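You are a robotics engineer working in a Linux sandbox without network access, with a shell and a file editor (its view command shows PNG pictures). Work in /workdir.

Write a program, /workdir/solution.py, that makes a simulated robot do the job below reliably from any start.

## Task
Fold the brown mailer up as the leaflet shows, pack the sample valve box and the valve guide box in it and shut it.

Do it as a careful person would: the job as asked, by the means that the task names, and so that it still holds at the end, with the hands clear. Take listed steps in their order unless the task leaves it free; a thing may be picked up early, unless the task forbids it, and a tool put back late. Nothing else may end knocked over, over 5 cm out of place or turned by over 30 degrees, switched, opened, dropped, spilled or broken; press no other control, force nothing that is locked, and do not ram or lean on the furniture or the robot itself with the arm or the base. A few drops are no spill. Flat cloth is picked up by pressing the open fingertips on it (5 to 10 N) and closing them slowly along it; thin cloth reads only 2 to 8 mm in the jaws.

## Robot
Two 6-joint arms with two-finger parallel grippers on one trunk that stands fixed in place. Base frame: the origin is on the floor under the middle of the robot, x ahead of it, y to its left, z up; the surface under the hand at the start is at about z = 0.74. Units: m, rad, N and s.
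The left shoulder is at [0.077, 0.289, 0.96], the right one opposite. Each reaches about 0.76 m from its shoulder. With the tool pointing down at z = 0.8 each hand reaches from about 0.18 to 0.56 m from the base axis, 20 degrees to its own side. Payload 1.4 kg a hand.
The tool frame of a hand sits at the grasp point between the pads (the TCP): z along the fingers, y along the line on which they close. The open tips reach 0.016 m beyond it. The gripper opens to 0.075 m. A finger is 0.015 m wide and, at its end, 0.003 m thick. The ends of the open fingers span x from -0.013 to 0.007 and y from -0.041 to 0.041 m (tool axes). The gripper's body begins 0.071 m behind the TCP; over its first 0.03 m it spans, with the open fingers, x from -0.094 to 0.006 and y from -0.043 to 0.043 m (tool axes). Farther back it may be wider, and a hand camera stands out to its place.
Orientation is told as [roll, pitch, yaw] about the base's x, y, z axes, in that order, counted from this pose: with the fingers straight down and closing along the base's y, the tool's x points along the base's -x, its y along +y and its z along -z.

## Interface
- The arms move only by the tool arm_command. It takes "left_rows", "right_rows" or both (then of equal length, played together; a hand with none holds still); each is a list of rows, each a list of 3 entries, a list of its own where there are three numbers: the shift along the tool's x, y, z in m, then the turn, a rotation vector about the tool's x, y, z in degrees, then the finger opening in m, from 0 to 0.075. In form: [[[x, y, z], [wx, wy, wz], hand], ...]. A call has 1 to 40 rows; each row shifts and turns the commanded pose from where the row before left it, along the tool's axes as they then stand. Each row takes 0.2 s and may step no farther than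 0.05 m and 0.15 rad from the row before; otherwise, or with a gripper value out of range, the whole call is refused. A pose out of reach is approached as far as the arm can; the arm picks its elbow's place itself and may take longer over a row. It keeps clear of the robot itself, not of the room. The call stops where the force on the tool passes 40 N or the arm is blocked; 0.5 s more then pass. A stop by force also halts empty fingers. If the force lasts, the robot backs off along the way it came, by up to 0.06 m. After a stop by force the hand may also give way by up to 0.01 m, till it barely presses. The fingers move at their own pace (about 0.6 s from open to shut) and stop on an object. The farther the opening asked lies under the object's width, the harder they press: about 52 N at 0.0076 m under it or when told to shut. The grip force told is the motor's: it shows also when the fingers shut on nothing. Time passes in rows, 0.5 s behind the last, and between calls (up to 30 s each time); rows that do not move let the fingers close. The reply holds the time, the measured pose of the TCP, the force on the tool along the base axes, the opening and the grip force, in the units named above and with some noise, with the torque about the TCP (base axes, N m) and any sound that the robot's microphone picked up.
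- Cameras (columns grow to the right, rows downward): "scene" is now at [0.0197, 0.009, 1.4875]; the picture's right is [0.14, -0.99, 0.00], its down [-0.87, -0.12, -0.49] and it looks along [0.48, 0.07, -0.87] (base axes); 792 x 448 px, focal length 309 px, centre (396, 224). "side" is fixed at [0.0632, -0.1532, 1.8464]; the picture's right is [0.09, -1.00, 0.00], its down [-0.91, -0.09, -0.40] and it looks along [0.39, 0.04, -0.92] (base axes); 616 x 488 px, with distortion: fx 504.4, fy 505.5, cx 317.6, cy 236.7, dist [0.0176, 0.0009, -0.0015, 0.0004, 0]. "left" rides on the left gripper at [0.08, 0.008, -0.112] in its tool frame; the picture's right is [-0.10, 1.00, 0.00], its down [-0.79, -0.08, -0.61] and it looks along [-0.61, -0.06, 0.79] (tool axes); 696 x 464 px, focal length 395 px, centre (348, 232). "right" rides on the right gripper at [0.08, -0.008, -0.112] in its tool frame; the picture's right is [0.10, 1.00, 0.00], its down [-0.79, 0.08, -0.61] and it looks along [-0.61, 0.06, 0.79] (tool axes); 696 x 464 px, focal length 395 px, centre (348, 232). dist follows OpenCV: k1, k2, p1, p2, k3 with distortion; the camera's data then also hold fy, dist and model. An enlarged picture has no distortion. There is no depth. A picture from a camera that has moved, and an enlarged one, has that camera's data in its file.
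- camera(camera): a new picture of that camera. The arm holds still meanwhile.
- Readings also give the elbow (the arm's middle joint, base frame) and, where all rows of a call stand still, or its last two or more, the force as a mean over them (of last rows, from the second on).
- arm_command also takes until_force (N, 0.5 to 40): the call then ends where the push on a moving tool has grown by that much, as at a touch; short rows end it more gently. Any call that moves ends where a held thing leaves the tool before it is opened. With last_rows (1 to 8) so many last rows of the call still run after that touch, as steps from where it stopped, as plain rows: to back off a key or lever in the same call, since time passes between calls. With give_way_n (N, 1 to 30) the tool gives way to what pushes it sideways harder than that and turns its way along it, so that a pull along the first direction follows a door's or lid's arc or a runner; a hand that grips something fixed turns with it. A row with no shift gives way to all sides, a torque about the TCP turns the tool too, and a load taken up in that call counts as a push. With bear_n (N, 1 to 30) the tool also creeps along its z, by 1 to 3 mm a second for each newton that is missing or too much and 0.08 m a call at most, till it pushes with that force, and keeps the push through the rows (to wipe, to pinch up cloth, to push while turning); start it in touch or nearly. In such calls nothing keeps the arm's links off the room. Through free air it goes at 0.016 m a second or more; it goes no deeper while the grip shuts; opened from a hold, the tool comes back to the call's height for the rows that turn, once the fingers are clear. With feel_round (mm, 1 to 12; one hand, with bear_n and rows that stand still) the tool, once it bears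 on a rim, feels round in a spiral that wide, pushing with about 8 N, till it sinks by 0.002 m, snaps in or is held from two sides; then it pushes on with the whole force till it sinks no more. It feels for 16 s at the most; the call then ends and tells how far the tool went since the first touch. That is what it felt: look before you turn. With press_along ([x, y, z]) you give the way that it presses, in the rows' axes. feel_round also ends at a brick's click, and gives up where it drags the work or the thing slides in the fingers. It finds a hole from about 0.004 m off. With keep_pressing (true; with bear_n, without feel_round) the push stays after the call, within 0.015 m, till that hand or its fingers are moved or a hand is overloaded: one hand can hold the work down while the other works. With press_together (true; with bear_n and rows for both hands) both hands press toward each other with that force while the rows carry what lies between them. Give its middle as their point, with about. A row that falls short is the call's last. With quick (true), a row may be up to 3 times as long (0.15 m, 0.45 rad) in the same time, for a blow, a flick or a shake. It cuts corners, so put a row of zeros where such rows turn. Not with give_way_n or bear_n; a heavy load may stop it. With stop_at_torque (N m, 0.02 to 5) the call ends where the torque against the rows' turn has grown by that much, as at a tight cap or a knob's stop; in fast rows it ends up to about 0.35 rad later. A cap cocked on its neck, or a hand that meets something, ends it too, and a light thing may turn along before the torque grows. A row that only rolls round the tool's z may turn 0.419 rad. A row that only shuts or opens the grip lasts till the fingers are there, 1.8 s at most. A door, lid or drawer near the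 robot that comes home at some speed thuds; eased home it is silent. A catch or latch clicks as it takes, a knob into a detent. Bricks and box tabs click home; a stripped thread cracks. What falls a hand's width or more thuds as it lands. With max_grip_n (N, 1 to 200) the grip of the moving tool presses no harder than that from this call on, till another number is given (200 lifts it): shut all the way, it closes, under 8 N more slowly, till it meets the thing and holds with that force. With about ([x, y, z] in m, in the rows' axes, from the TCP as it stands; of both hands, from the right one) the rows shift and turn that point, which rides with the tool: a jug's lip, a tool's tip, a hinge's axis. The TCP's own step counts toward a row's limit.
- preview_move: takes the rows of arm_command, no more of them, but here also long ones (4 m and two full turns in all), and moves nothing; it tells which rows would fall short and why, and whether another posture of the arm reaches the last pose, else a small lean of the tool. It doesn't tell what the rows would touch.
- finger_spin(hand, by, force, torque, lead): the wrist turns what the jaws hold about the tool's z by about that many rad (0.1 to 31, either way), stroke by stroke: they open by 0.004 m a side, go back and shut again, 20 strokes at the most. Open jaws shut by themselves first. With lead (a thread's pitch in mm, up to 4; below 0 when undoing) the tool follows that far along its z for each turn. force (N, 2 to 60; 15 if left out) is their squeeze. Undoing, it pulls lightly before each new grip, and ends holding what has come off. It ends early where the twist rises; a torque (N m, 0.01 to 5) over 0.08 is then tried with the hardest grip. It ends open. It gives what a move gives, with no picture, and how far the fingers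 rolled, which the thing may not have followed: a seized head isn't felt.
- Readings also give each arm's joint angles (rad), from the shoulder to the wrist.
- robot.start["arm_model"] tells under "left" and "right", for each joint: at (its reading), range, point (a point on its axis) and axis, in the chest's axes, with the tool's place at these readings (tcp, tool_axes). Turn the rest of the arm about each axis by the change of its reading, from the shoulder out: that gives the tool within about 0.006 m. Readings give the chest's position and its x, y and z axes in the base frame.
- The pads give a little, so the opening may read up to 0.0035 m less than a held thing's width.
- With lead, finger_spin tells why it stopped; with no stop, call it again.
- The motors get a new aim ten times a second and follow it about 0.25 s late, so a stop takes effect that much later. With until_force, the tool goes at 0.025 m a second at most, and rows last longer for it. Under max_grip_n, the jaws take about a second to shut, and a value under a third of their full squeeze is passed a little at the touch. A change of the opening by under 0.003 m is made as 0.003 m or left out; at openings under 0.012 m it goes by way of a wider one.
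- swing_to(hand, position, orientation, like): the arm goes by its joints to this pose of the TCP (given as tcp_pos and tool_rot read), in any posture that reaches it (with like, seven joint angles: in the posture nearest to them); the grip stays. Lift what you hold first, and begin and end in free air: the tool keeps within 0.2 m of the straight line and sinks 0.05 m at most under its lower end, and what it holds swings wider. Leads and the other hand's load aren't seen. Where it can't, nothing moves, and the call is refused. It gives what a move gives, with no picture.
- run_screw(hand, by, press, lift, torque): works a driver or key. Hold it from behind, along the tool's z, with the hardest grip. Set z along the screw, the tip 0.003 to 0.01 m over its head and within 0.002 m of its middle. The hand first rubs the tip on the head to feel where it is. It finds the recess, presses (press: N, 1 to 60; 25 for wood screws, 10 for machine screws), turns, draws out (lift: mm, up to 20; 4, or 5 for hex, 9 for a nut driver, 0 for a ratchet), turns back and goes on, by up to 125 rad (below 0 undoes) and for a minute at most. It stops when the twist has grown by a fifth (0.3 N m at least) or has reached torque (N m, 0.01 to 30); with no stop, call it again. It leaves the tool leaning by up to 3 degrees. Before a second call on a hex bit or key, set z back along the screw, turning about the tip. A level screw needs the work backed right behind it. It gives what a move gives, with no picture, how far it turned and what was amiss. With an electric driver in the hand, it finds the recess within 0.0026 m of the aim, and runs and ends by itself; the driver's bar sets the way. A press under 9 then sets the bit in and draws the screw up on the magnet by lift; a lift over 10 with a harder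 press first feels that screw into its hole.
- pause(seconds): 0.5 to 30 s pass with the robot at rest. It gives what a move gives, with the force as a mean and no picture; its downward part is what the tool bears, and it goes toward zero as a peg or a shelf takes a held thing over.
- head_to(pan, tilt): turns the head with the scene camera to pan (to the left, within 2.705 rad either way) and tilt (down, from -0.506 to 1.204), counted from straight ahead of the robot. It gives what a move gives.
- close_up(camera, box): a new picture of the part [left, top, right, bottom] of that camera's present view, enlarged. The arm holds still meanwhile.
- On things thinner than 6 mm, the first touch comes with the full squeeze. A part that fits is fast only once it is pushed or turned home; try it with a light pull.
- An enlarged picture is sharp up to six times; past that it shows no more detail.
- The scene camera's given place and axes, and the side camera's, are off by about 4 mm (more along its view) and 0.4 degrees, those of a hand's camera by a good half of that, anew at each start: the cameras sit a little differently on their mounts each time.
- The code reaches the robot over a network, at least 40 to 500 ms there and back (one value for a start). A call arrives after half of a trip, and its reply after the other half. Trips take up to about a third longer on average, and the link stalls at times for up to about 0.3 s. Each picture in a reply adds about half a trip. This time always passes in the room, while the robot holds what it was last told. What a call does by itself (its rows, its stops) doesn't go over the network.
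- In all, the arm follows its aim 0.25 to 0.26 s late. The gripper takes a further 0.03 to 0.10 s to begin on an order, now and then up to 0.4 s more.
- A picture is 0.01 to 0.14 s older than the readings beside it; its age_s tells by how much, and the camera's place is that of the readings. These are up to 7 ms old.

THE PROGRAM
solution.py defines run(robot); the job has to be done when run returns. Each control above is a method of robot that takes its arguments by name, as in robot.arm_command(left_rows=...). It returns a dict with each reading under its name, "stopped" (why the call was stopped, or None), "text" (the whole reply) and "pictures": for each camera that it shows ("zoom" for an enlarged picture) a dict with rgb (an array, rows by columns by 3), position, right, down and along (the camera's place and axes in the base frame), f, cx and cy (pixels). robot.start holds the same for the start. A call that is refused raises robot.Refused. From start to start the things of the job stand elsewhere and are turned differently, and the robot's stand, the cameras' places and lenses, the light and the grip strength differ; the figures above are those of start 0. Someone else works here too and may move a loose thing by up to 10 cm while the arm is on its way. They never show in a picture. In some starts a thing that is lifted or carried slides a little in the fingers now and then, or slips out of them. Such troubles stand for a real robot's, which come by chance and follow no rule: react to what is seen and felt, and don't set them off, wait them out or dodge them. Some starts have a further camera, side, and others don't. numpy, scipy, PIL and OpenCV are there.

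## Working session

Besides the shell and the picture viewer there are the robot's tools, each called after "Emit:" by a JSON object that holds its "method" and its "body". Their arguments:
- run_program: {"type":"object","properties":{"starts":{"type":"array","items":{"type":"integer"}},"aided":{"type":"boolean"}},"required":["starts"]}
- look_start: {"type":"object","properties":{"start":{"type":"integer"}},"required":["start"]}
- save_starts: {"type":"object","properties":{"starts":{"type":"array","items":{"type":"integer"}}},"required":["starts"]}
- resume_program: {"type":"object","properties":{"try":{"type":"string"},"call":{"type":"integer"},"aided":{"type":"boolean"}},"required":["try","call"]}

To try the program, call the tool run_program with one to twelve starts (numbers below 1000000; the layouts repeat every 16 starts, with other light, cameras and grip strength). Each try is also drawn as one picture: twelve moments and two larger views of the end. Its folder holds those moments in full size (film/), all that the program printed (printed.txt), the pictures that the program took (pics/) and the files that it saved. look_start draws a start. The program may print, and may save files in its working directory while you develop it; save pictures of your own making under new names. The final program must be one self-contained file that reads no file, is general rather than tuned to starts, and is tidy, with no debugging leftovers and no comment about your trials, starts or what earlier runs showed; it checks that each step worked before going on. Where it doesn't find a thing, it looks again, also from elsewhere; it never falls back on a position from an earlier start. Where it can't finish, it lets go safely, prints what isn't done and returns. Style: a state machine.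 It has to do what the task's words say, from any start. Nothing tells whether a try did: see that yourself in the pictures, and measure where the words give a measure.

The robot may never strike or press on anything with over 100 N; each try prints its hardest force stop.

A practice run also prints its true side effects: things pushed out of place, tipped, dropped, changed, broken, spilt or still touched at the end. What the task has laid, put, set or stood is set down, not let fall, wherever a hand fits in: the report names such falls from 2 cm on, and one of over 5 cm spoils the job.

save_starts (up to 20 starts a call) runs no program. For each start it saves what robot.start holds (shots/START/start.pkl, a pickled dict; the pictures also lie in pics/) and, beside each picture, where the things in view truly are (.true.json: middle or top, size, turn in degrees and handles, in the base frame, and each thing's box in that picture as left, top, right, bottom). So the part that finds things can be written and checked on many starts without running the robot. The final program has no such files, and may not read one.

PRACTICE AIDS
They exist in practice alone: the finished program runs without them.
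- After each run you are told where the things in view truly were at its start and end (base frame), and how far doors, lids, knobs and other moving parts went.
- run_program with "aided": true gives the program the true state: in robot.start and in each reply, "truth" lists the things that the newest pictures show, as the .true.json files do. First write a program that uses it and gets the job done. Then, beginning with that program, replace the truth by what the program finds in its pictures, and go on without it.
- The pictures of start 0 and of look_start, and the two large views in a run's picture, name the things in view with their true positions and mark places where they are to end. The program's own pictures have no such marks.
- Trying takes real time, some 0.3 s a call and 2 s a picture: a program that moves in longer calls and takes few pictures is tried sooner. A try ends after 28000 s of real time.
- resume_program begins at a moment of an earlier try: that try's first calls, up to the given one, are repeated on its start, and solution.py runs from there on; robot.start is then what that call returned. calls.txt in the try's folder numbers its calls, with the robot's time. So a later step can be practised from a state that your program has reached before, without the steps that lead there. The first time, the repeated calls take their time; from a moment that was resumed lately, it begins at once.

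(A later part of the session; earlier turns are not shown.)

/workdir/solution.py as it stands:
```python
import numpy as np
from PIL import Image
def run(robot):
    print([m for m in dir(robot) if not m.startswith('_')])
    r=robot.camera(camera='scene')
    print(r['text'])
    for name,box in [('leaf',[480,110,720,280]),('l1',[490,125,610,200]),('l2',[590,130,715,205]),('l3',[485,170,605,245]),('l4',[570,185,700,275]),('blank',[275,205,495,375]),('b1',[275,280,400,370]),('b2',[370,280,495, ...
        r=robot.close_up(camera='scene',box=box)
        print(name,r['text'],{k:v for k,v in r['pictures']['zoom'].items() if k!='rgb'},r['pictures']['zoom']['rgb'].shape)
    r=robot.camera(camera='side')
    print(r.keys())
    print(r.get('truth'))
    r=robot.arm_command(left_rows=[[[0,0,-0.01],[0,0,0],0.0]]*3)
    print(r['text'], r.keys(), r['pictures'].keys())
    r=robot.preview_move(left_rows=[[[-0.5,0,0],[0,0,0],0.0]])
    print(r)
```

Emit:
{"method": "run_program", "body": {"starts": [6], "aided": true}}

```text
start 6: the program ran to its end; ended at 8 s after 13 calls; force stops 0; side effects: none; picture: runs/002_start6/film.png
truly, at the start (base frame, m): brown mailer middle [0.441, 0.103, 0.741], turned -87.0 degrees; sample valve box middle [0.578, 0.282, 0.757], turned -176.0 degrees; brown mailer inside top [0.445, 0.103, 0.743], turned -87.0 degrees; valve guide box middle [0.533, -0.206, 0.75], turned 33.0 degrees; brown mailer left inner wall middle [0.431, 0.297, 0.741], turned to 0.0 degrees (shut 90.0, open 0.0); brown mailer left wall top middle [0.433, 0.263, 0.741], turned to 0.0 degrees (shut 90.0, open 0.0); brown mailer left front ear middle [0.349, 0.213, 0.741], turned to -0.0 degrees (shut 90.0, open 0.0); brown mailer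 left outer wall middle [0.435, 0.228, 0.741], turned to -0.0 degrees (shut 90.0, open 0.0); brown mailer right inner wall middle [0.452, -0.091, 0.741], turned to 0.0 degrees (shut 90.0, open 0.0)
truly, at the end (base frame, m): brown mailer middle [0.441, 0.103, 0.741], turned -87.0 degrees; sample valve box middle [0.578, 0.282, 0.757], turned -176.0 degrees; brown mailer inside top [0.445, 0.103, 0.743], turned -87.0 degrees; valve guide box middle [0.533, -0.206, 0.75], turned 33.0 degrees; brown mailer left inner wall middle [0.431, 0.297, 0.741], turned to 0.0 degrees (shut 90.0, open 0.0); brown mailer left wall top middle [0.433, 0.263, 0.741], turned to 0.0 degrees (shut 90.0, open 0.0); brown mailer left front ear middle [0.349, 0.213, 0.741], turned to -0.0 degrees (shut 90.0, open 0.0); brown mailer right inner wall middle [0.452, -0.091, 0.741], turned to 0.0 degrees (shut 90.0, open 0.0); brown mailer left outer wall middle [0.435, 0.228, 0.741], turned to -0.0 degrees (shut 90.0, open 0.0)
truly, parts that move: brown mailer left inner wall turns from 90 (shut) to 0 (open) degrees: 0 at the start, 0 to 0 on the way, 0 at the end; brown mailer left wall top turns from 90 (shut) to 0 (open) degrees: 0 at the start, 0 to 0 on the way, 0 at the end; brown mailer left front ear turns from 90 (shut) to 0 (open) degrees: -0 at the start, -0 to -0 on the way, -0 at the end; brown mailer left outer wall turns from 90 (shut) to 0 (open) degrees: -0 at the start, -0 to -0 on the way, -0 at the end; brown mailer right inner wall turns from 90 (shut) to 0 (open) degrees: 0 at the start, 0 to 0 on the way, 0 at the end
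.0], [0.0, 0.0, 1.0]]
head pan, tilt: [0.166, 0.852] dict_keys(['stopped', 'text', 't', 'left_tcp_pos', 'left_tool_rot', 'left_wrist_force', 'left_torque', 'left_grip_width', 'left_finger_force', 'left_joint angles', 'left_elbow', 'right_tcp_pos', 'right_tool_rot', 'right_wrist_force', 'right_torque', 'right_grip_width', 'right_finger_force', 'right_joint angles', 'right_elbow', "left joints allow a turn about the tool's z of", 'chest position', 'chest axes', 'head pan, tilt', 'truth', 'pictures']) dict_keys([])
{'stopped': None, 'text': 'left hand would fall short: row 1 (row 1: joint 4 at its end (1 is at the shoulder); short by 0.431 m and 0.0 rad; no clear posture reaches the last pose from here)', 'left hand would fall short': 'row 1 (row 1: joint 4 at its end (1 is at the shoulder); short by 0.431 m and 0.0 rad; no clear posture reaches the last pose from here)', 'truth': [{'name': 'brown mailer', 'centre': [0.441, 0.103, 0.741], 'size': [0.186, 0.113, 0.003], 'yaw': -87.0, 'tilt': 0, 'foot_top_z': [0.74, 0.743]}, {'name': 'sample valve box', 'centre': [0.578, 0.282, 0.757], 'size': [0.125, 0.036, 0.034], 'yaw': -176.0, 'tilt': 0, 'foot_top_z': [0.74, 0.774]}, {'name': 'brown mailer inside', 'top': [0.445, 0.103, 0.743], 'size': [0.142, 0.086], 'yaw': -87.0}, {'name': 'valve guide box', 'centre': [0.533, -0.206, 0.75], 'size': [0.07, 0.042, 0.02], 'yaw': 33.0, 'tilt': 0, 'foot_top_z': [0.74, 0.76]}, {'name': 'brown mailer left inner wall', 'centre': [0.431, 0.297, 0.741], 'handles': [[0.43, 0.32, 0.741]], 'moves': 'turns', 'axis': [1.0, 0.05, 0.0], 'pivot': [0.433, 0.266, 0.741], 'now': 0.0, 'shut_open': [90.0, 0.0]}, {'name': 'brown mailer left wall top', 'centre': [0.433, 0.263, 0.741], 'moves': 'turns', 'axis': [1.0, 0.05, 0.0], 'pivot': [0.433, 0.259, 0.741], 'now':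 0.0, 'shut_open': [90.0, 0.0]}, {'name': 'brown mailer left front ear', 'centre': [0.349, 0.213, 0.741], 'handles': [[0.352, 0.233, 0.741]], 'moves': 'turns', 'axis': [1.0, 0.05, 0.0], 'pivot': [0.348, 0.188, 0.741], 'now': -0.0, 'shut_open': [90.0, 0.0]}, {'name': 'brown mailer right inner wall', 'centre': [0.452, -0.091, 0.741], 'handles': [[0.453, -0.114, 0.741]], 'moves': 'turns', 'axis': [-1.0, -0.05, 0.0], 'pivot': [0.45, -0.06, 0.741], 'now': 0.0, 'shut_open': [90.0, 0.0]}, {'name': 'brown mailer left outer wall', 'centre': [0.435, 0.228, 0.741], 'moves': 'turns', 'axis': [1.0, 0.05, 0.0], 'pivot': [0.436, 0.196, 0.741], 'now': -0.0, 'shut_open': [90.0, 0.0]}], 'pictures': {}}
```

```bash
cd /workdir; ls -R runs/002_start6; cut -c1-400 runs/002_start6/printed.txt | head -60; cat runs/002_start6/calls.txt
```

```text
runs/002_start6:
calls.txt
film
film.png
pics
printed.txt
solution.py

runs/002_start6/film:
00_0s.png
01_0s.png
02_0s.png
03_0s.png
04_0s.png
05_0s.png
06_6s.png
07_6s.png
08_6s.png
09_6s.png
10_8s.png
11_8s.png

runs/002_start6/pics:
000_left.json
000_left.png
000_right.json
000_right.png
000_scene.json
000_scene.png
000_side.json
000_side.png
001_scene.json
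001_scene.png
002_zoom.json
002_zoom.png
003_zoom.json
003_zoom.png
004_zoom.json
004_zoom.png
005_zoom.json
005_zoom.png
006_zoom.json
006_zoom.png
007_zoom.json
007_zoom.png
008_zoom.json
008_zoom.png
009_zoom.json
009_zoom.png
010_zoom.json
010_zoom.png
011_side.json
011_side.png
['Refused', 'start']
taken
leaf 2.64 times; it has an f, cx and cy of its own {'position': array([0.0317, 0.013 , 1.5028]), 'right': array([ 0.1649, -0.9863,  0.    ]), 'down': array([-0.7427, -0.1242, -0.6581]), 'along': array([ 0.649 ,  0.1085, -0.753 ]), 'f': 958.2, 'cx': -141.6, 'cy': 300.4, 'age_s': 0.039} (448, 792, 3)
l1 5.97 times; it has an f, cx and cy of its own {'position': array([0.0317, 0.013 , 1.5028]), 'right': array([ 0.1649, -0.9863,  0.    ]), 'down': array([-0.7427, -0.1242, -0.6581]), 'along': array([ 0.649 ,  0.1085, -0.753 ]), 'f': 2171.9, 'cx': -523.9, 'cy': 591.4, 'age_s': 0.035} (448, 792, 3)
l2 5.97 times; it has an f, cx and cy of its own {'position': array([0.0317, 0.013 , 1.5028]), 'right': array([ 0.1649, -0.9863,  0.    ]), 'down': array([-0.7427, -0.1242, -0.6581]), 'along': array([ 0.649 ,  0.1085, -0.753 ]), 'f': 2171.9, 'cx': -1136.2, 'cy': 561.5, 'age_s': 0.028} (448, 792, 3)
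l3 5.97 times; it has an f, cx and cy of its own {'position': array([0.0317, 0.013 , 1.5028]), 'right': array([ 0.1649, -0.9863,  0.    ]), 'down': array([-0.7427, -0.1242, -0.6581]), 'along': array([ 0.649 ,  0.1085, -0.753 ]), 'f': 2171.9, 'cx': -494.0, 'cy': 322.6, 'age_s': 0.037} (448, 792, 3)
l4 4.98 times; it has an f, cx and cy of its own {'position': array([0.0317, 0.013 , 1.5028]), 'right': array([ 0.1649, -0.9863,  0.    ]), 'down': array([-0.7427, -0.1242, -0.6581]), 'along': array([ 0.649 ,  0.1085, -0.753 ]), 'f': 1809.9, 'cx': -793.7, 'cy': 194.1, 'age_s': 0.026} (448, 792, 3)
blank 2.64 times; it has an f, cx and cy of its own {'position': array([0.0317, 0.013 , 1.5028]), 'right': array([ 0.1649, -0.9863,  0.    ]), 'down': array([-0.7427, -0.1242, -0.6581]), 'along': array([ 0.649 ,  0.1085, -0.753 ]), 'f': 958.2, 'cx': 425.0, 'cy': 50.1, 'age_s': 0.046} (448, 792, 3)
b1 4.98 times; it has an f, cx and cy of its own {'position': array([0.0317, 0.013 , 1.5028]), 'right': array([ 0.1649, -0.9863,  0.    ]), 'down': array([-0.7427, -0.1242, -0.6581]), 'along': array([ 0.649 ,  0.1085, -0.753 ]), 'f': 1809.9, 'cx': 687.2, 'cy': -278.8, 'age_s': 0.032} (448, 792, 3)
b2 4.98 times; it has an f, cx and cy of its own {'position': array([0.0317, 0.013 , 1.5028]), 'right': array([ 0.1649, -0.9863,  0.    ]), 'down': array([-0.7427, -0.1242, -0.6581]), 'along': array([ 0.649 ,  0.1085, -0.753 ]), 'f': 1809.9, 'cx': 214.3, 'cy': -278.8, 'age_s': 0.018} (448, 792, 3)
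b3 4.87 times; it has an f, cx and cy of its own {'position': array([0.0317, 0.013 , 1.5028]), 'right': array([ 0.1649, -0.9863,  0.    ]), 'down': array([-0.7427, -0.1242, -0.6581]), 'along': array([ 0.649 ,  0.1085, -0.753 ]), 'f': 1770.6, 'cx': 400.9, 'cy': 77.9, 'age_s': 0.017} (448, 792, 3)
dict_keys(['stopped', 'text', 'taken', 'truth', 'pictures'])
[{'name': 'brown mailer', 'centre': [0.441, 0.103, 0.741], 'size': [0.186, 0.113, 0.003], 'yaw': -87.0, 'tilt': 0, 'foot_top_z': [0.74, 0.743]}, {'name': 'sample valve box', 'centre': [0.578, 0.282, 0.757], 'size': [0.125, 0.036, 0.034], 'yaw': -176.0, 'tilt': 0, 'foot_top_z': [0.74, 0.774]}, {'name': 'brown mailer inside', 'top': [0.445, 0.103, 0.743], 'size': [0.142, 0.086], 'yaw': -87.0}, {'nam
t: 7.3
left_tcp_pos: [0.2906, 0.5661, 0.9814]
left_tool_rot: [0.028, -0.002, 0.002]
left_wrist_force: [-2.7, -1.2, -1.4]
left_torque: [0.05, -0.04, 0.0]
left_grip_width: 0.0
left_finger_force: 45.1
left_joint angles: [-0.761, 0.412, 0.0, 1.319, 1.389, 1.59, -0.759]
left_elbow: [0.1511, 0.3872, 1.202]
right_tcp_pos: [0.2868, -0.4292, 0.9509]
right_tool_rot: [-0.001, 0.005, -0.005]
right_wrist_force: [0.3, 0.1, 0.3]
right_torque: [0.02, 0.02, -0.02]
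right_grip_width: 0.0751
right_finger_force: 0.1
right_joint angles: [-0.443, 0.117, 0.0, 1.819, 1.211, 1.574, -0.44]
right_elbow: [0.1061, -0.322, 1.222]
left joints allow a turn about the tool's z of: [1.222, -2.967]
chest position: [-0.0001, -0.0, 0.9599]
chest axes: [[1.0, 0.0, 0.0], [0.0, 1.0, 0.0], [0.0, 0.0, 1.0]]
head pan, tilt: [0.166, 0.852] dict_keys(['stopped', 'text', 't', 'left_tcp_pos', 'left_tool_rot', 'left_wrist_force', 'left_torque', 'left_grip_width', 'left_finger_force', 'left_joint angles', 'left_elbow', 'right_tcp_pos', 'right_tool_rot', 'right_wrist_force', 'right_torque', 'right_grip_width', 'right_finger_force', 'right_joint angles', 'right_elbow', "left joints allow a turn about the tool
{'stopped': None, 'text': 'left hand would fall short: row 1 (row 1: joint 4 at its end (1 is at the shoulder); short by 0.431 m and 0.0 rad; no clear posture reaches the last pose from here)', 'left hand would fall short': 'row 1 (row 1: joint 4 at its end (1 is at the shoulder); short by 0.431 m and 0.0 rad; no clear posture reaches the last pose from here)', 'truth': [{'name': 'brown mailer', '
1 0.2 s camera
2 0.8 s close_up
3 1.3 s close_up
4 1.9 s close_up
5 2.5 s close_up
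6 3.0 s close_up
7 3.5 s close_up
8 4.0 s close_up
9 4.5 s close_up
10 5.1 s close_up
11 5.6 s camera
12 7.3 s arm_command
13 7.6 s preview_move
```

```bash
cd /workdir; cat > mont.py <<'E'
import sys
from PIL import Image
out=sys.argv[1]; cols=int(sys.argv[2]); sc=float(sys.argv[3])
ims=[Image.open(f).convert('RGB') for f in sys.argv[4:]]
ims=[i.resize((int(i.width*sc),int(i.height*sc)),Image.LANCZOS) if sc!=1 else i for i in ims]
w=max(i.width for i in ims);h=max(i.height for i in ims)
W=Image.new('RGB',(w*cols,h*((len(ims)+cols-1)//cols)))
for k,i in enumerate(ims): W.paste(i,((k%cols)*w,(k//cols)*h))
W.save(out)
E
p=runs/002_start6/pics; python3 mont.py /tmp/a.png 2 1 $p/00{3,4,5,6}_zoom.png;  python3 mont.py /tmp/b.png 2 1 $p/00{7,8,9}_zoom.png $p/010_zoom.png
```

```text
(no output)
```

View /tmp/a.png

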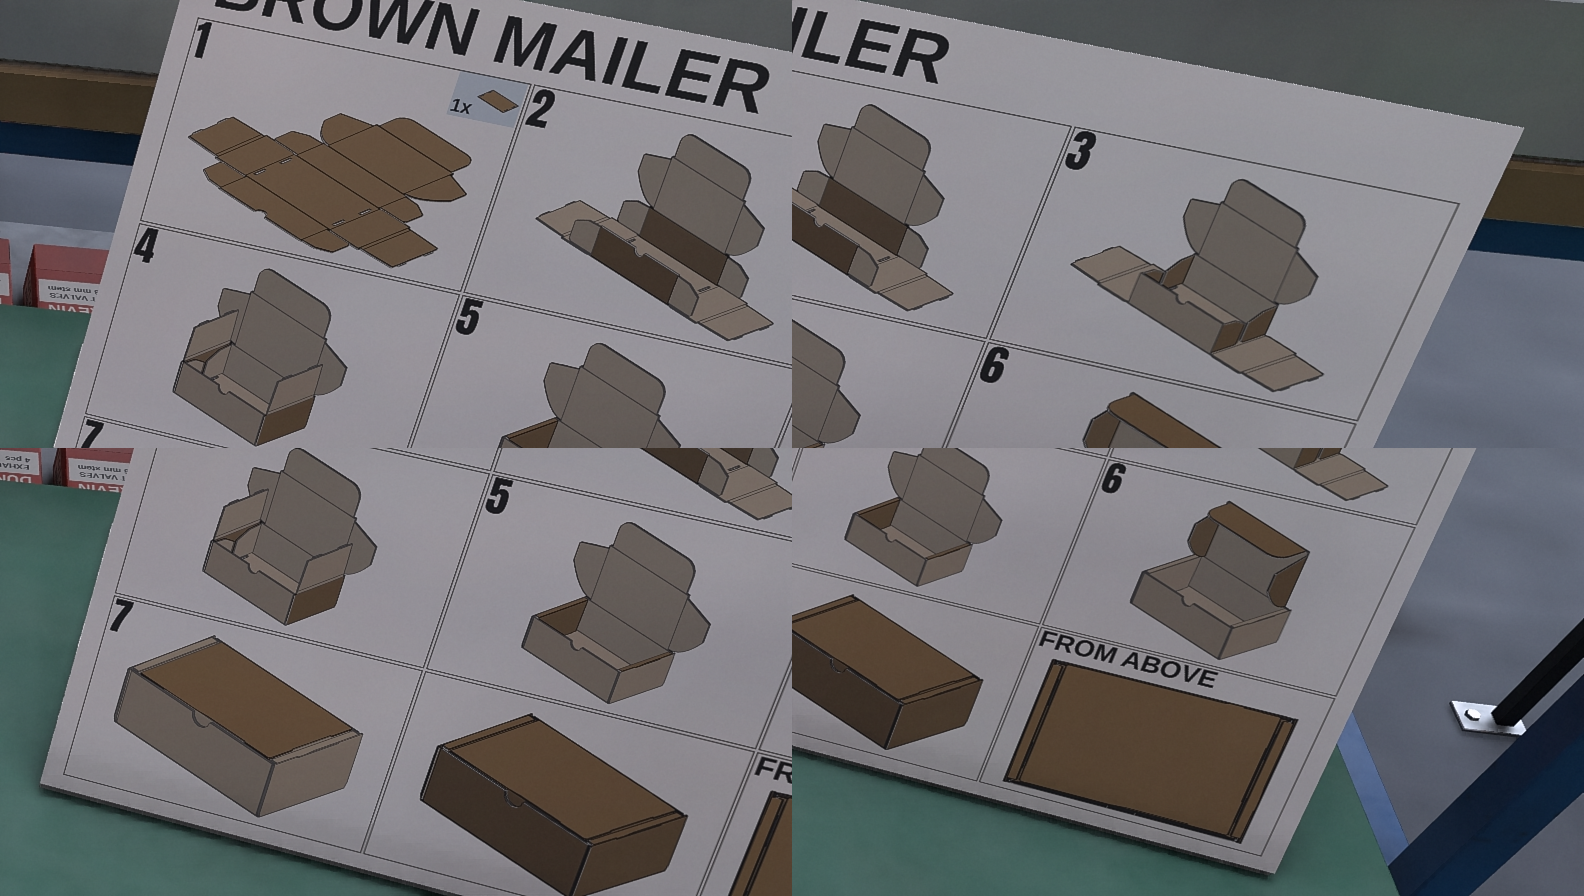

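View /tmp/b.png

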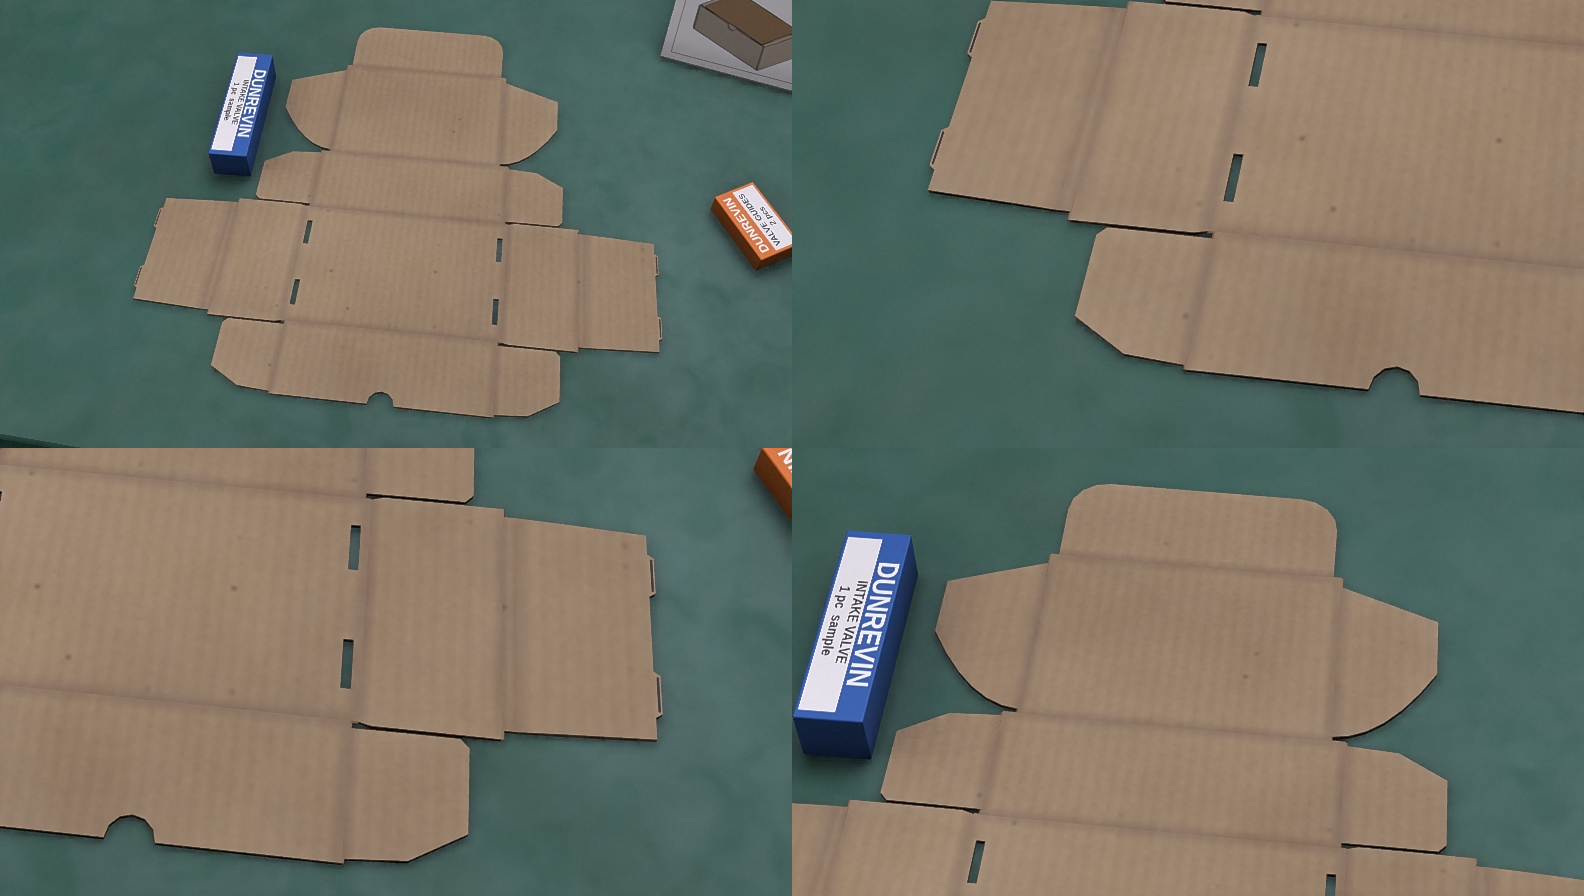

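```bash
cd /workdir; cat > rect.py <<'E'
import numpy as np, cv2, json
from PIL import Image
def load(p):
    c=json.load(open(p+'.json')); c['rgb']=np.array(Image.open(p+'.png').convert('RGB')); return c
def proj(c,P):
    d=P-np.array(c['position']); z=d@np.array(c['along'])
    x=(d@np.array(c['right']))/z; y=(d@np.array(c['down']))/z
    if 'dist' in c:
        k1,k2,p1,p2,k3=c['dist']; r=x*x+y*y; g=1+k1*r+k2*r*r+k3*r**3
        x,y=x*g+2*p1*x*y+p2*(r+2*x*x), y*g+p1*(r+2*y*y)+2*p2*x*y
    return np.stack([c['cx']+c['f']*x,c['cy']+c.get('fy',c['f'])*y],-1)
def rect(c,o,yaw,z,xr,yr,res):
    xs=np.arange(xr[0],xr[1],res); ys=np.arange(yr[1],yr[0],-res)
    X,Y=np.meshgrid(xs,ys); a=np.radians(yaw)
    P=np.stack([o[0]+X*np.cos(a)-Y*np.sin(a),o[1]+X*np.sin(a)+Y*np.cos(a),X*0+z],-1)
    uv=proj(c,P).astype(np.float32)-0.5
    return cv2.remap(c['rgb'],uv[...,0],uv[...,1],cv2.INTER_CUBIC)
E
python3 -c "
from rect import *
p='runs/002_start6/pics/'
res=0.0004
out=None
for n in ['007','008','009','010']:
    c=load(p+n+'_zoom'); im=rect(c,[0.441,0.103],-87.2,0.743,(-0.25,0.25),(-0.14,0.32),res)
    if out is None: out=im
    else:
        m=cv2.erode((im.sum(-1)>0).astype(np.uint8),np.ones((7,7)))>0; out[m]=im[m]
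out=np.clip((out.astype(float)-40)*1.8,0,255).astype(np.uint8)
for x in np.arange(-0.24,0.25,0.02):
    i=int(round((x+0.25)/res)); cv2.line(out,(i,0),(i,8),(255,255,0),1); cv2.putText(out,'%d'%round(x*1000),(i-12,20),0,0.35,(255,255,0))
for y in np.arange(-0.12,0.32,0.02):
    i=int(round((0.32-y)/res)); cv2.line(out,(0,i),(8,i),(255,255,0),1); cv2.putText(out,'%d'%round(y*1000),(10,i+4),0,0.35,(255,255,0))
Image.fromarray(out).save('/tmp/a.png')
"
```

```text
(no output)
```

View /tmp/a.png

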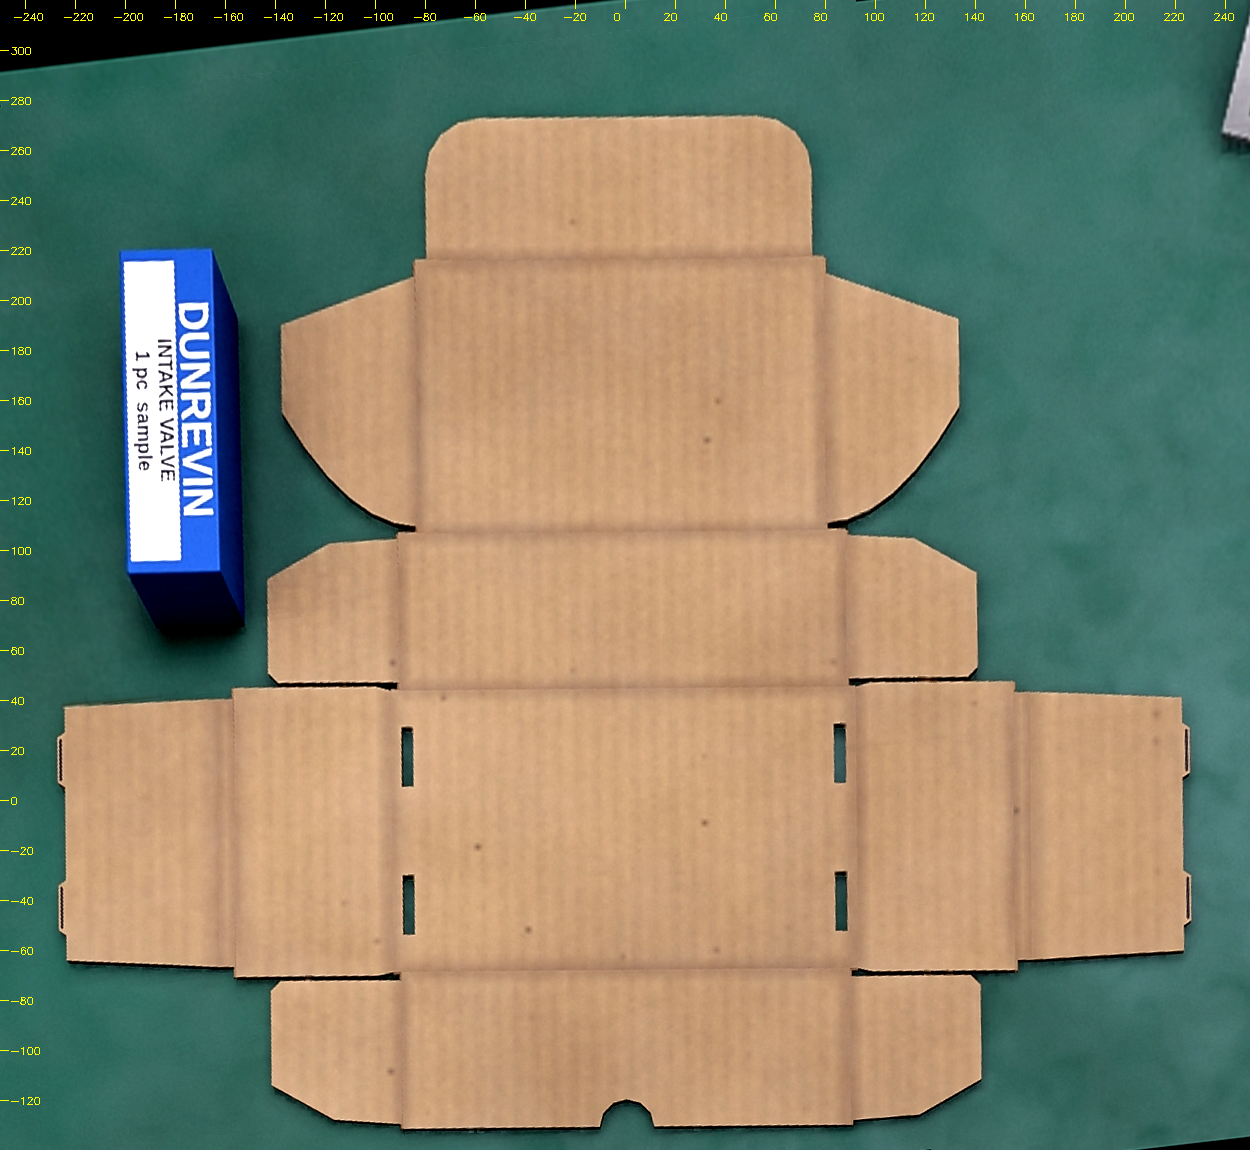

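```bash
cd /workdir
cat > lib0.py <<'E'
import numpy as np, pickle
from scipy.spatial.transform import Rotation as Rot
np.set_printoptions(precision=4,suppress=True,linewidth=200)
R0=np.diag([-1.,1,-1])
def pose(p,R):
    T=np.eye(4); T[:3,:3]=R; T[:3,3]=p; return T
def rpy(r): return Rot.from_euler('xyz',r).as_matrix()@R0
def torpy(R): return Rot.from_matrix(R@R0).as_euler('xyz')
def rv(R): return Rot.from_matrix(R).as_rotvec()
def ex(v): return Rot.from_rotvec(v).as_matrix()
def meas(r,h): return pose(r[h+'_tcp_pos'],rpy(r[h+'_tool_rot']))
LOG=[]
class Bot:
    def __init__(s,robot):
        s.r=robot; s.last=robot.start
        s.cmd={h:meas(s.last,h) for h in('left','right')}
        s.g={h:min(0.075,s.last[h+'_grip_width']) for h in('left','right')}
    def log(s,tag,r):
        LOG.append((tag,{h:s.cmd[h].copy() for h in s.cmd},{k:v for k,v in r.items() if k not in('pictures',)}))
        pickle.dump(LOG,open('log.pkl','wb'))
    def move(s,tg,grip={},step=0.03,ang=0.12,tag='',**kw):
        n=1
        for h,T in tg.items():
            n=max(n,int(np.ceil(np.linalg.norm(T[:3,3]-s.cmd[h][:3,3])/step)),int(np.ceil(np.linalg.norm(rv(s.cmd[h][:3,:3].T@T[:3,:3]))/ang)))
        rows={}
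        for h,T in tg.items():
            s.g[h]=grip.get(h,s.g[h])
            A=s.cmd[h]; w=rv(A[:3,:3].T@T[:3,:3]); P=A; L=[]
            for i in range(1,n+1):
                Q=pose(A[:3,3]+(T[:3,3]-A[:3,3])*i/n,A[:3,:3]@ex(w*i/n))
                L.append([list(P[:3,:3].T@(Q[:3,3]-P[:3,3])),list(np.degrees(rv(P[:3,:3].T@Q[:3,:3]))),s.g[h]]); P=Q
            rows[h+'_rows']=L; s.cmd[h]=T.copy()
        for k in range(0,n,40):
            r=s.r.arm_command(**{a:b[k:k+40] for a,b in rows.items()},**kw)
            if r['stopped']: break
        s.last=r; s.log(tag,r)
        for h in tg:
            M=meas(r,h)
            print(tag,h,'t',r['t'],'p',M[:3,3],'err mm',((M[:3,3]-s.cmd[h][:3,3])*1000).round(1),'deg',np.degrees(rv(M[:3,:3]@s.cmd[h][:3,:3].T)).round(1),'F',r[h+'_wrist_force'],r['stopped'] or '')
        return r
E
cat lib0.py > solution.py; cat >> solution.py <<'E'
def zoom_at(robot,cam,c,P,half):
    d=np.array(P)-c['position']; z=d@c['along']; u=c['cx']+c['f']*(d@c['right'])/z; v=c['cy']+c['f']*(d@c['down'])/z; w=c['f']*half/z
    return robot.close_up(camera=cam,box=[int(u-w),int(v-w*0.6),int(u+w),int(v+w*0.6)])
def run(robot):
    b=Bot(robot); D=np.radians
    sc=robot.start['pictures']['scene']
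    for i,p in enumerate([[.35,.2,.9],[.4,.2,.9],[.35,.2,.9],[.35,.15,.9],[.35,.2,.9],[.35,.2,.85],[.35,.2,.9],[.35,.2,.9],[.352,.2,.9],[.354,.2,.9],[.356,.2,.9],[.358,.2,.9],[.36,.2,.9],[.362,.2,.9]]):
        b.move({'left':pose(p,rpy([0,0,0]))},tag='a%d'%i)
    r=robot.pause(seconds=3); print(r['text'])
    b.move({'right':pose([.35,-.15,.9],rpy([0,0,0]))})
    # fingers sideways for the head camera
    for k,(p,o,g) in enumerate([([.35,.05,.95],[D(-80),0,0],0.075),([.35,.05,.95],[0,D(-80),D(-90)],0.075),([.35,.05,.95],[0,D(-80),D(-90)],0.0)]):
        r=b.move({'left':pose(p,rpy(o))},grip={'left':g},tag='v%d'%k)
        robot.pause(seconds=1)
        zoom_at(robot,'scene',sc,np.array(p)+[0,0.05,0],0.12)
        robot.camera(camera='left')
        robot.camera(camera='right')
    print(r['text'])
E
```

```text
(no output)
```

Emit:
{"method": "run_program", "body": {"starts": [6]}}

```text
start 6: the program ran to its end; ended at 44 s after 31 calls; force stops 0; side effects: none; picture: runs/003_start6/film.png
truly, at the start (base frame, m): brown mailer middle [0.441, 0.103, 0.741], turned -87.0 degrees; sample valve box middle [0.578, 0.282, 0.757], turned -176.0 degrees; brown mailer inside top [0.445, 0.103, 0.743], turned -87.0 degrees; valve guide box middle [0.533, -0.206, 0.75], turned 33.0 degrees; brown mailer left inner wall middle [0.431, 0.297, 0.741], turned to 0.0 degrees (shut 90.0, open 0.0); brown mailer left wall top middle [0.433, 0.263, 0.741], turned to 0.0 degrees (shut 90.0, open 0.0); brown mailer left front ear middle [0.349, 0.213, 0.741], turned to -0.0 degrees (shut 90.0, open 0.0); brown mailer left outer wall middle [0.435, 0.228, 0.741], turned to -0.0 degrees (shut 90.0, open 0.0); brown mailer right inner wall middle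 [0.452, -0.091, 0.741], turned to 0.0 degrees (shut 90.0, open 0.0)
truly, at the end (base frame, m): brown mailer middle [0.441, 0.103, 0.741], turned -87.0 degrees; sample valve box middle [0.578, 0.282, 0.757], turned -176.0 degrees; brown mailer inside top [0.445, 0.103, 0.743], turned -87.0 degrees; valve guide box middle [0.533, -0.206, 0.75], turned 33.0 degrees; brown mailer right inner wall middle [0.452, -0.091, 0.741], turned to 0.0 degrees (shut 90.0, open 0.0); brown mailer right front ear middle [0.361, -0.016, 0.741], turned to -0.0 degrees (shut 90.0, open 0.0); brown mailer front wall middle [0.354, 0.098, 0.741], turned to 0.0 degrees (shut 90.0, open 0.0); brown mailer right wall top middle [0.45, -0.057, 0.741], turned to 0.0 degrees (shut 90.0, open 0.0); brown mailer right outer wall middle [0.448, -0.022, 0.741], turned to -0.0 degrees (shut 90.0, open 0.0); brown mailer left front ear middle [0.349, 0.213, 0.741], turned to -0.0 degrees (shut 90.0, open 0.0); brown mailer back wall middle [0.529, 0.108, 0.741], turned to -0.0 degrees (shut 90.0, open 0.0); brown mailer left outer wall middle [0.435, 0.228, 0.741], turned to -0.0 degrees (shut 90.0, open 0.0); brown mailer right back ear middle [0.534, -0.007, 0.741], turned to 0.0 degrees (shut 90.0, open 0.0); brown mailer left wall top middle [0.433, 0.263, 0.741], turned to 0.0 degrees (shut 90.0, open 0.0); brown mailer left back ear middle [0.522, 0.222, 0.741], turned to 0.0 degrees (shut 90.0, open 0.0); brown mailer left inner wall middle [0.431, 0.297, 0.741], turned to 0.0 degrees (shut 90.0, open 0.0)
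truly, parts that move: brown mailer left inner wall turns from 90 (shut) to 0 (open) degrees: 0 at the start, 0 to 0 on the way, 0 at the end; brown mailer left wall top turns from 90 (shut) to 0 (open) degrees: 0 at the start, 0 to 0 on the way, 0 at the end; brown mailer left front ear turns from 90 (shut) to 0 (open) degrees: -0 at the start, -0 to -0 on the way, -0 at the end; brown mailer left outer wall turns from 90 (shut) to 0 (open) degrees: -0 at the start, -0 to -0 on the way, -0 at the end; brown mailer right inner wall turns from 90 (shut) to 0 (open) degrees: 0 at the start, 0 to 0 on the way, 0 at the end; brown mailer front wall turns from 90 (shut) to 0 (open) degrees: 0 at the start, 0 to 0 on the way, 0 at the end; brown mailer left back ear turns from 90 (shut) to 0 (open) degrees: 0 at the start, 0 to 0 on the way, 0 at the end; brown mailer back wall turns from 90 (shut) to 0 (open) degrees: -0 at the start, -0 to -0 on the way, -0 at the end
r mm [ 0.6 -2.3 -0.8] deg [-0.1 -0.6  0.4] F [-1.9, 0.2, 0.0] 
a11 left t 16.3 p [0.358  0.198  0.8998] err mm [ 0.  -2.  -0.2] deg [-0.1 -0.6  0.4] F [-1.7, 0.4, -0.1] 
a12 left t 17.4 p [0.3606 0.198  0.8997] err mm [ 0.6 -2.  -0.3] deg [-0.1 -0.5  0.4] F [-2.4, 0.7, -0.1] 
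a13 left t 18.4 p [0.3624 0.1981 0.8996] err mm [ 0.4 -1.9 -0.4] deg [-0.1 -0.5  0.4] F [-2.0, 0.4, -0.1] 
t: 22.3
left_tcp_pos: [0.363, 0.1979, 0.8998]
left_tool_rot: [-0.002, -0.011, 0.007]
left_wrist_force: [-1.7, 0.7, 0.0]
left_mean force: [-1.67, 0.23, -0.43]
left_torque: [0.0, -0.03, 0.0]
left_grip_width: 0.0751
left_finger_force: 0.0
left_joint angles: [0.286, 0.37, 0.0, 1.703, 1.058, 1.571, 0.293]
left_elbow: [0.1711, 0.2668, 1.2061]
right_tcp_pos: [0.2868, -0.4292, 0.9509]
right_tool_rot: [-0.001, 0.005, -0.005]
right_wrist_force: [-0.3, 0.6, -0.7]
right_mean force: [-0.04, -0.09, 0.04]
right_torque: [0.02, -0.02, -0.01]
right_grip_width: 0.0751
right_finger_force: 0.1
right_joint angles: [-0.445, 0.117, 0.0, 1.819, 1.211, 1.574, -0.44]
right_elbow: [0.1061, -0.322, 1.222]
chest position: [-0.0001, -0.0, 0.9599]
chest axes: [[1.0, 0.0, 0.0], [0.0, 1.0, 0.0], [0.0, 0.0, 1.0]]
head pan, tilt: [0.166, 0.852]
 right t 25.1 p [ 0.3452 -0.1529  0.9027] err mm [-4.8 -2.9  2.7] deg [0.  0.8 0. ] F [-1.7, -1.2, 0.1] 
v0 left t 28.4 p [0.3556 0.0525 0.952 ] err mm [5.6 2.5 2. ] deg [ 0.3 -1.   1. ] F [1.4, 1.5, 0.3] 
v1 left t 35.5 p [0.3529 0.0505 0.9485] err mm [ 2.9  0.5 -1.5] deg [0.1 0.5 0. ] F [0.2, -1.3, -0.8] 
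v2 left t 40.4 p [0.3525 0.0503 0.9484] err mm [ 2.5  0.3 -1.6] deg [0.1 0.5 0. ] F [1.5, -0.7, -1.2] 
t: 40.4
left_tcp_pos: [0.3525, 0.0503, 0.9484]
left_tool_rot: [-0.049, -1.394, -1.522]
left_wrist_force: [1.5, -0.7, -1.2]
left_mean force: [1.2, 0.04, -0.2]
left_torque: [-0.02, 0.04, -0.02]
left_grip_width: 0.0
left_finger_force: 39.9
left_joint angles: [0.309, 0.122, 0.0, 2.398, -0.421, 0.354, -0.492]
left_elbow: [0.1101, 0.2839, 1.2218]
right_tcp_pos: [0.3461, -0.1523, 0.9034]
right_tool_rot: [0.0, 0.012, 0.002]
right_wrist_force: [-1.4, -1.3, -0.4]
right_mean force: [-1.14, -0.82, -0.1]
right_torque: [0.0, 0.0, 0.03]
right_grip_width: 0.0751
right_finger_force: 0.1
right_joint angles: [0.419, 0.386, 0.0, 1.672, 1.094, 1.566, 0.417]
right_elbow: [0.1689, -0.2509, 1.2051]
left joints allow a turn about the tool's z of: [1.571, -2.618]
chest position: [-0.0001, -0.0, 0.9599]
chest axes: [[1.0, 0.0, 0.0], [0.0, 1.0, 0.0], [0.0, 0.0, 1.0]]
head pan, tilt: [0.166, 0.852]
```

```bash
cd /workdir; head -14 runs/003_start6/printed.txt; ls runs/003_start6 runs/003_start6/pics | grep -v json | tr '\n' ' '; p=runs/003_start6/pics; python3 mont.py /tmp/a.png 2 1 $p/0{18,23,28}*_zoom.png $p/*[1-9]_right.png 2>/dev/null || python3 mont.py /tmp/a.png 2 1 $p/*_zoom.png $(ls $p/*_right.png | tail -3)
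```

```text
a0 left t 3.3 p [0.3455 0.203  0.901 ] err mm [-4.5  3.   1. ] deg [0.3 0.7 0.1] F [-2.8, 1.4, -0.3] 
a1 left t 4.6 p [0.3998 0.196  0.8997] err mm [-0.2 -4.  -0.3] deg [-0.1 -0.7  0.4] F [-2.5, -0.5, -0.8] 
a2 left t 5.9 p [0.3509 0.2011 0.8983] err mm [ 0.9  1.1 -1.7] deg [0.3 0.8 0.1] F [2.2, -0.1, 0.7] 
a3 left t 7.2 p [0.3528 0.1514 0.8993] err mm [ 2.8  1.4 -0.7] deg [-0.2 -0.3  0.1] F [-3.0, 1.6, -0.2] 
a4 left t 8.4 p [0.3496 0.1985 0.8966] err mm [-0.4 -1.5 -3.4] deg [0.3 1.  0.4] F [0.7, -1.0, 0.5] 
a5 left t 9.7 p [0.3517 0.1979 0.8528] err mm [ 1.7 -2.1  2.8] deg [-0.1 -0.5  0.4] F [1.0, 0.9, 1.4] 
a6 left t 10.9 p [0.3487 0.1995 0.8928] err mm [-1.3 -0.5 -7.2] deg [0.3 0.7 0.4] F [0.2, 0.0, -0.6] 
a7 left t 12.0 p [0.349  0.1992 0.8927] err mm [-1.  -0.8 -7.3] deg [0.2 0.6 0.4] F [-0.5, 0.4, -0.8] 
a8 left t 13.1 p [0.3516 0.1988 0.8946] err mm [-0.4 -1.2 -5.4] deg [0.1 0.3 0.4] F [-0.8, -0.2, -1.1] 
a9 left t 14.2 p [0.354  0.1983 0.8972] err mm [ 0.  -1.7 -2.8] deg [ 0.  -0.1  0.3] F [-0.9, -0.1, -0.6] 
a10 left t 15.3 p [0.3566 0.1977 0.8992] err mm [ 0.6 -2.3 -0.8] deg [-0.1 -0.6  0.4] F [-1.9, 0.2, 0.0] 
a11 left t 16.3 p [0.358  0.198  0.8998] err mm [ 0.  -2.  -0.2] deg [-0.1 -0.6  0.4] F [-1.7, 0.4, -0.1] 
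a12 left t 17.4 p [0.3606 0.198  0.8997] err mm [ 0.6 -2.  -0.3] deg [-0.1 -0.5  0.4] F [-2.4, 0.7, -0.1] 
a13 left t 18.4 p [0.3624 0.1981 0.8996] err mm [ 0.4 -1.9 -0.4] deg [-0.1 -0.5  0.4] F [-2.0, 0.4, -0.1] 
runs/003_start6: calls.txt film film.png log.pkl pics printed.txt solution.py  runs/003_start6/pics: 000_left.png 000_right.png 000_scene.png 000_side.png 024_zoom.png 025_left.png 026_right.png 030_zoom.png 031_left.png 032_right.png 036_zoom.png 037_left.png 038_right.png 
```

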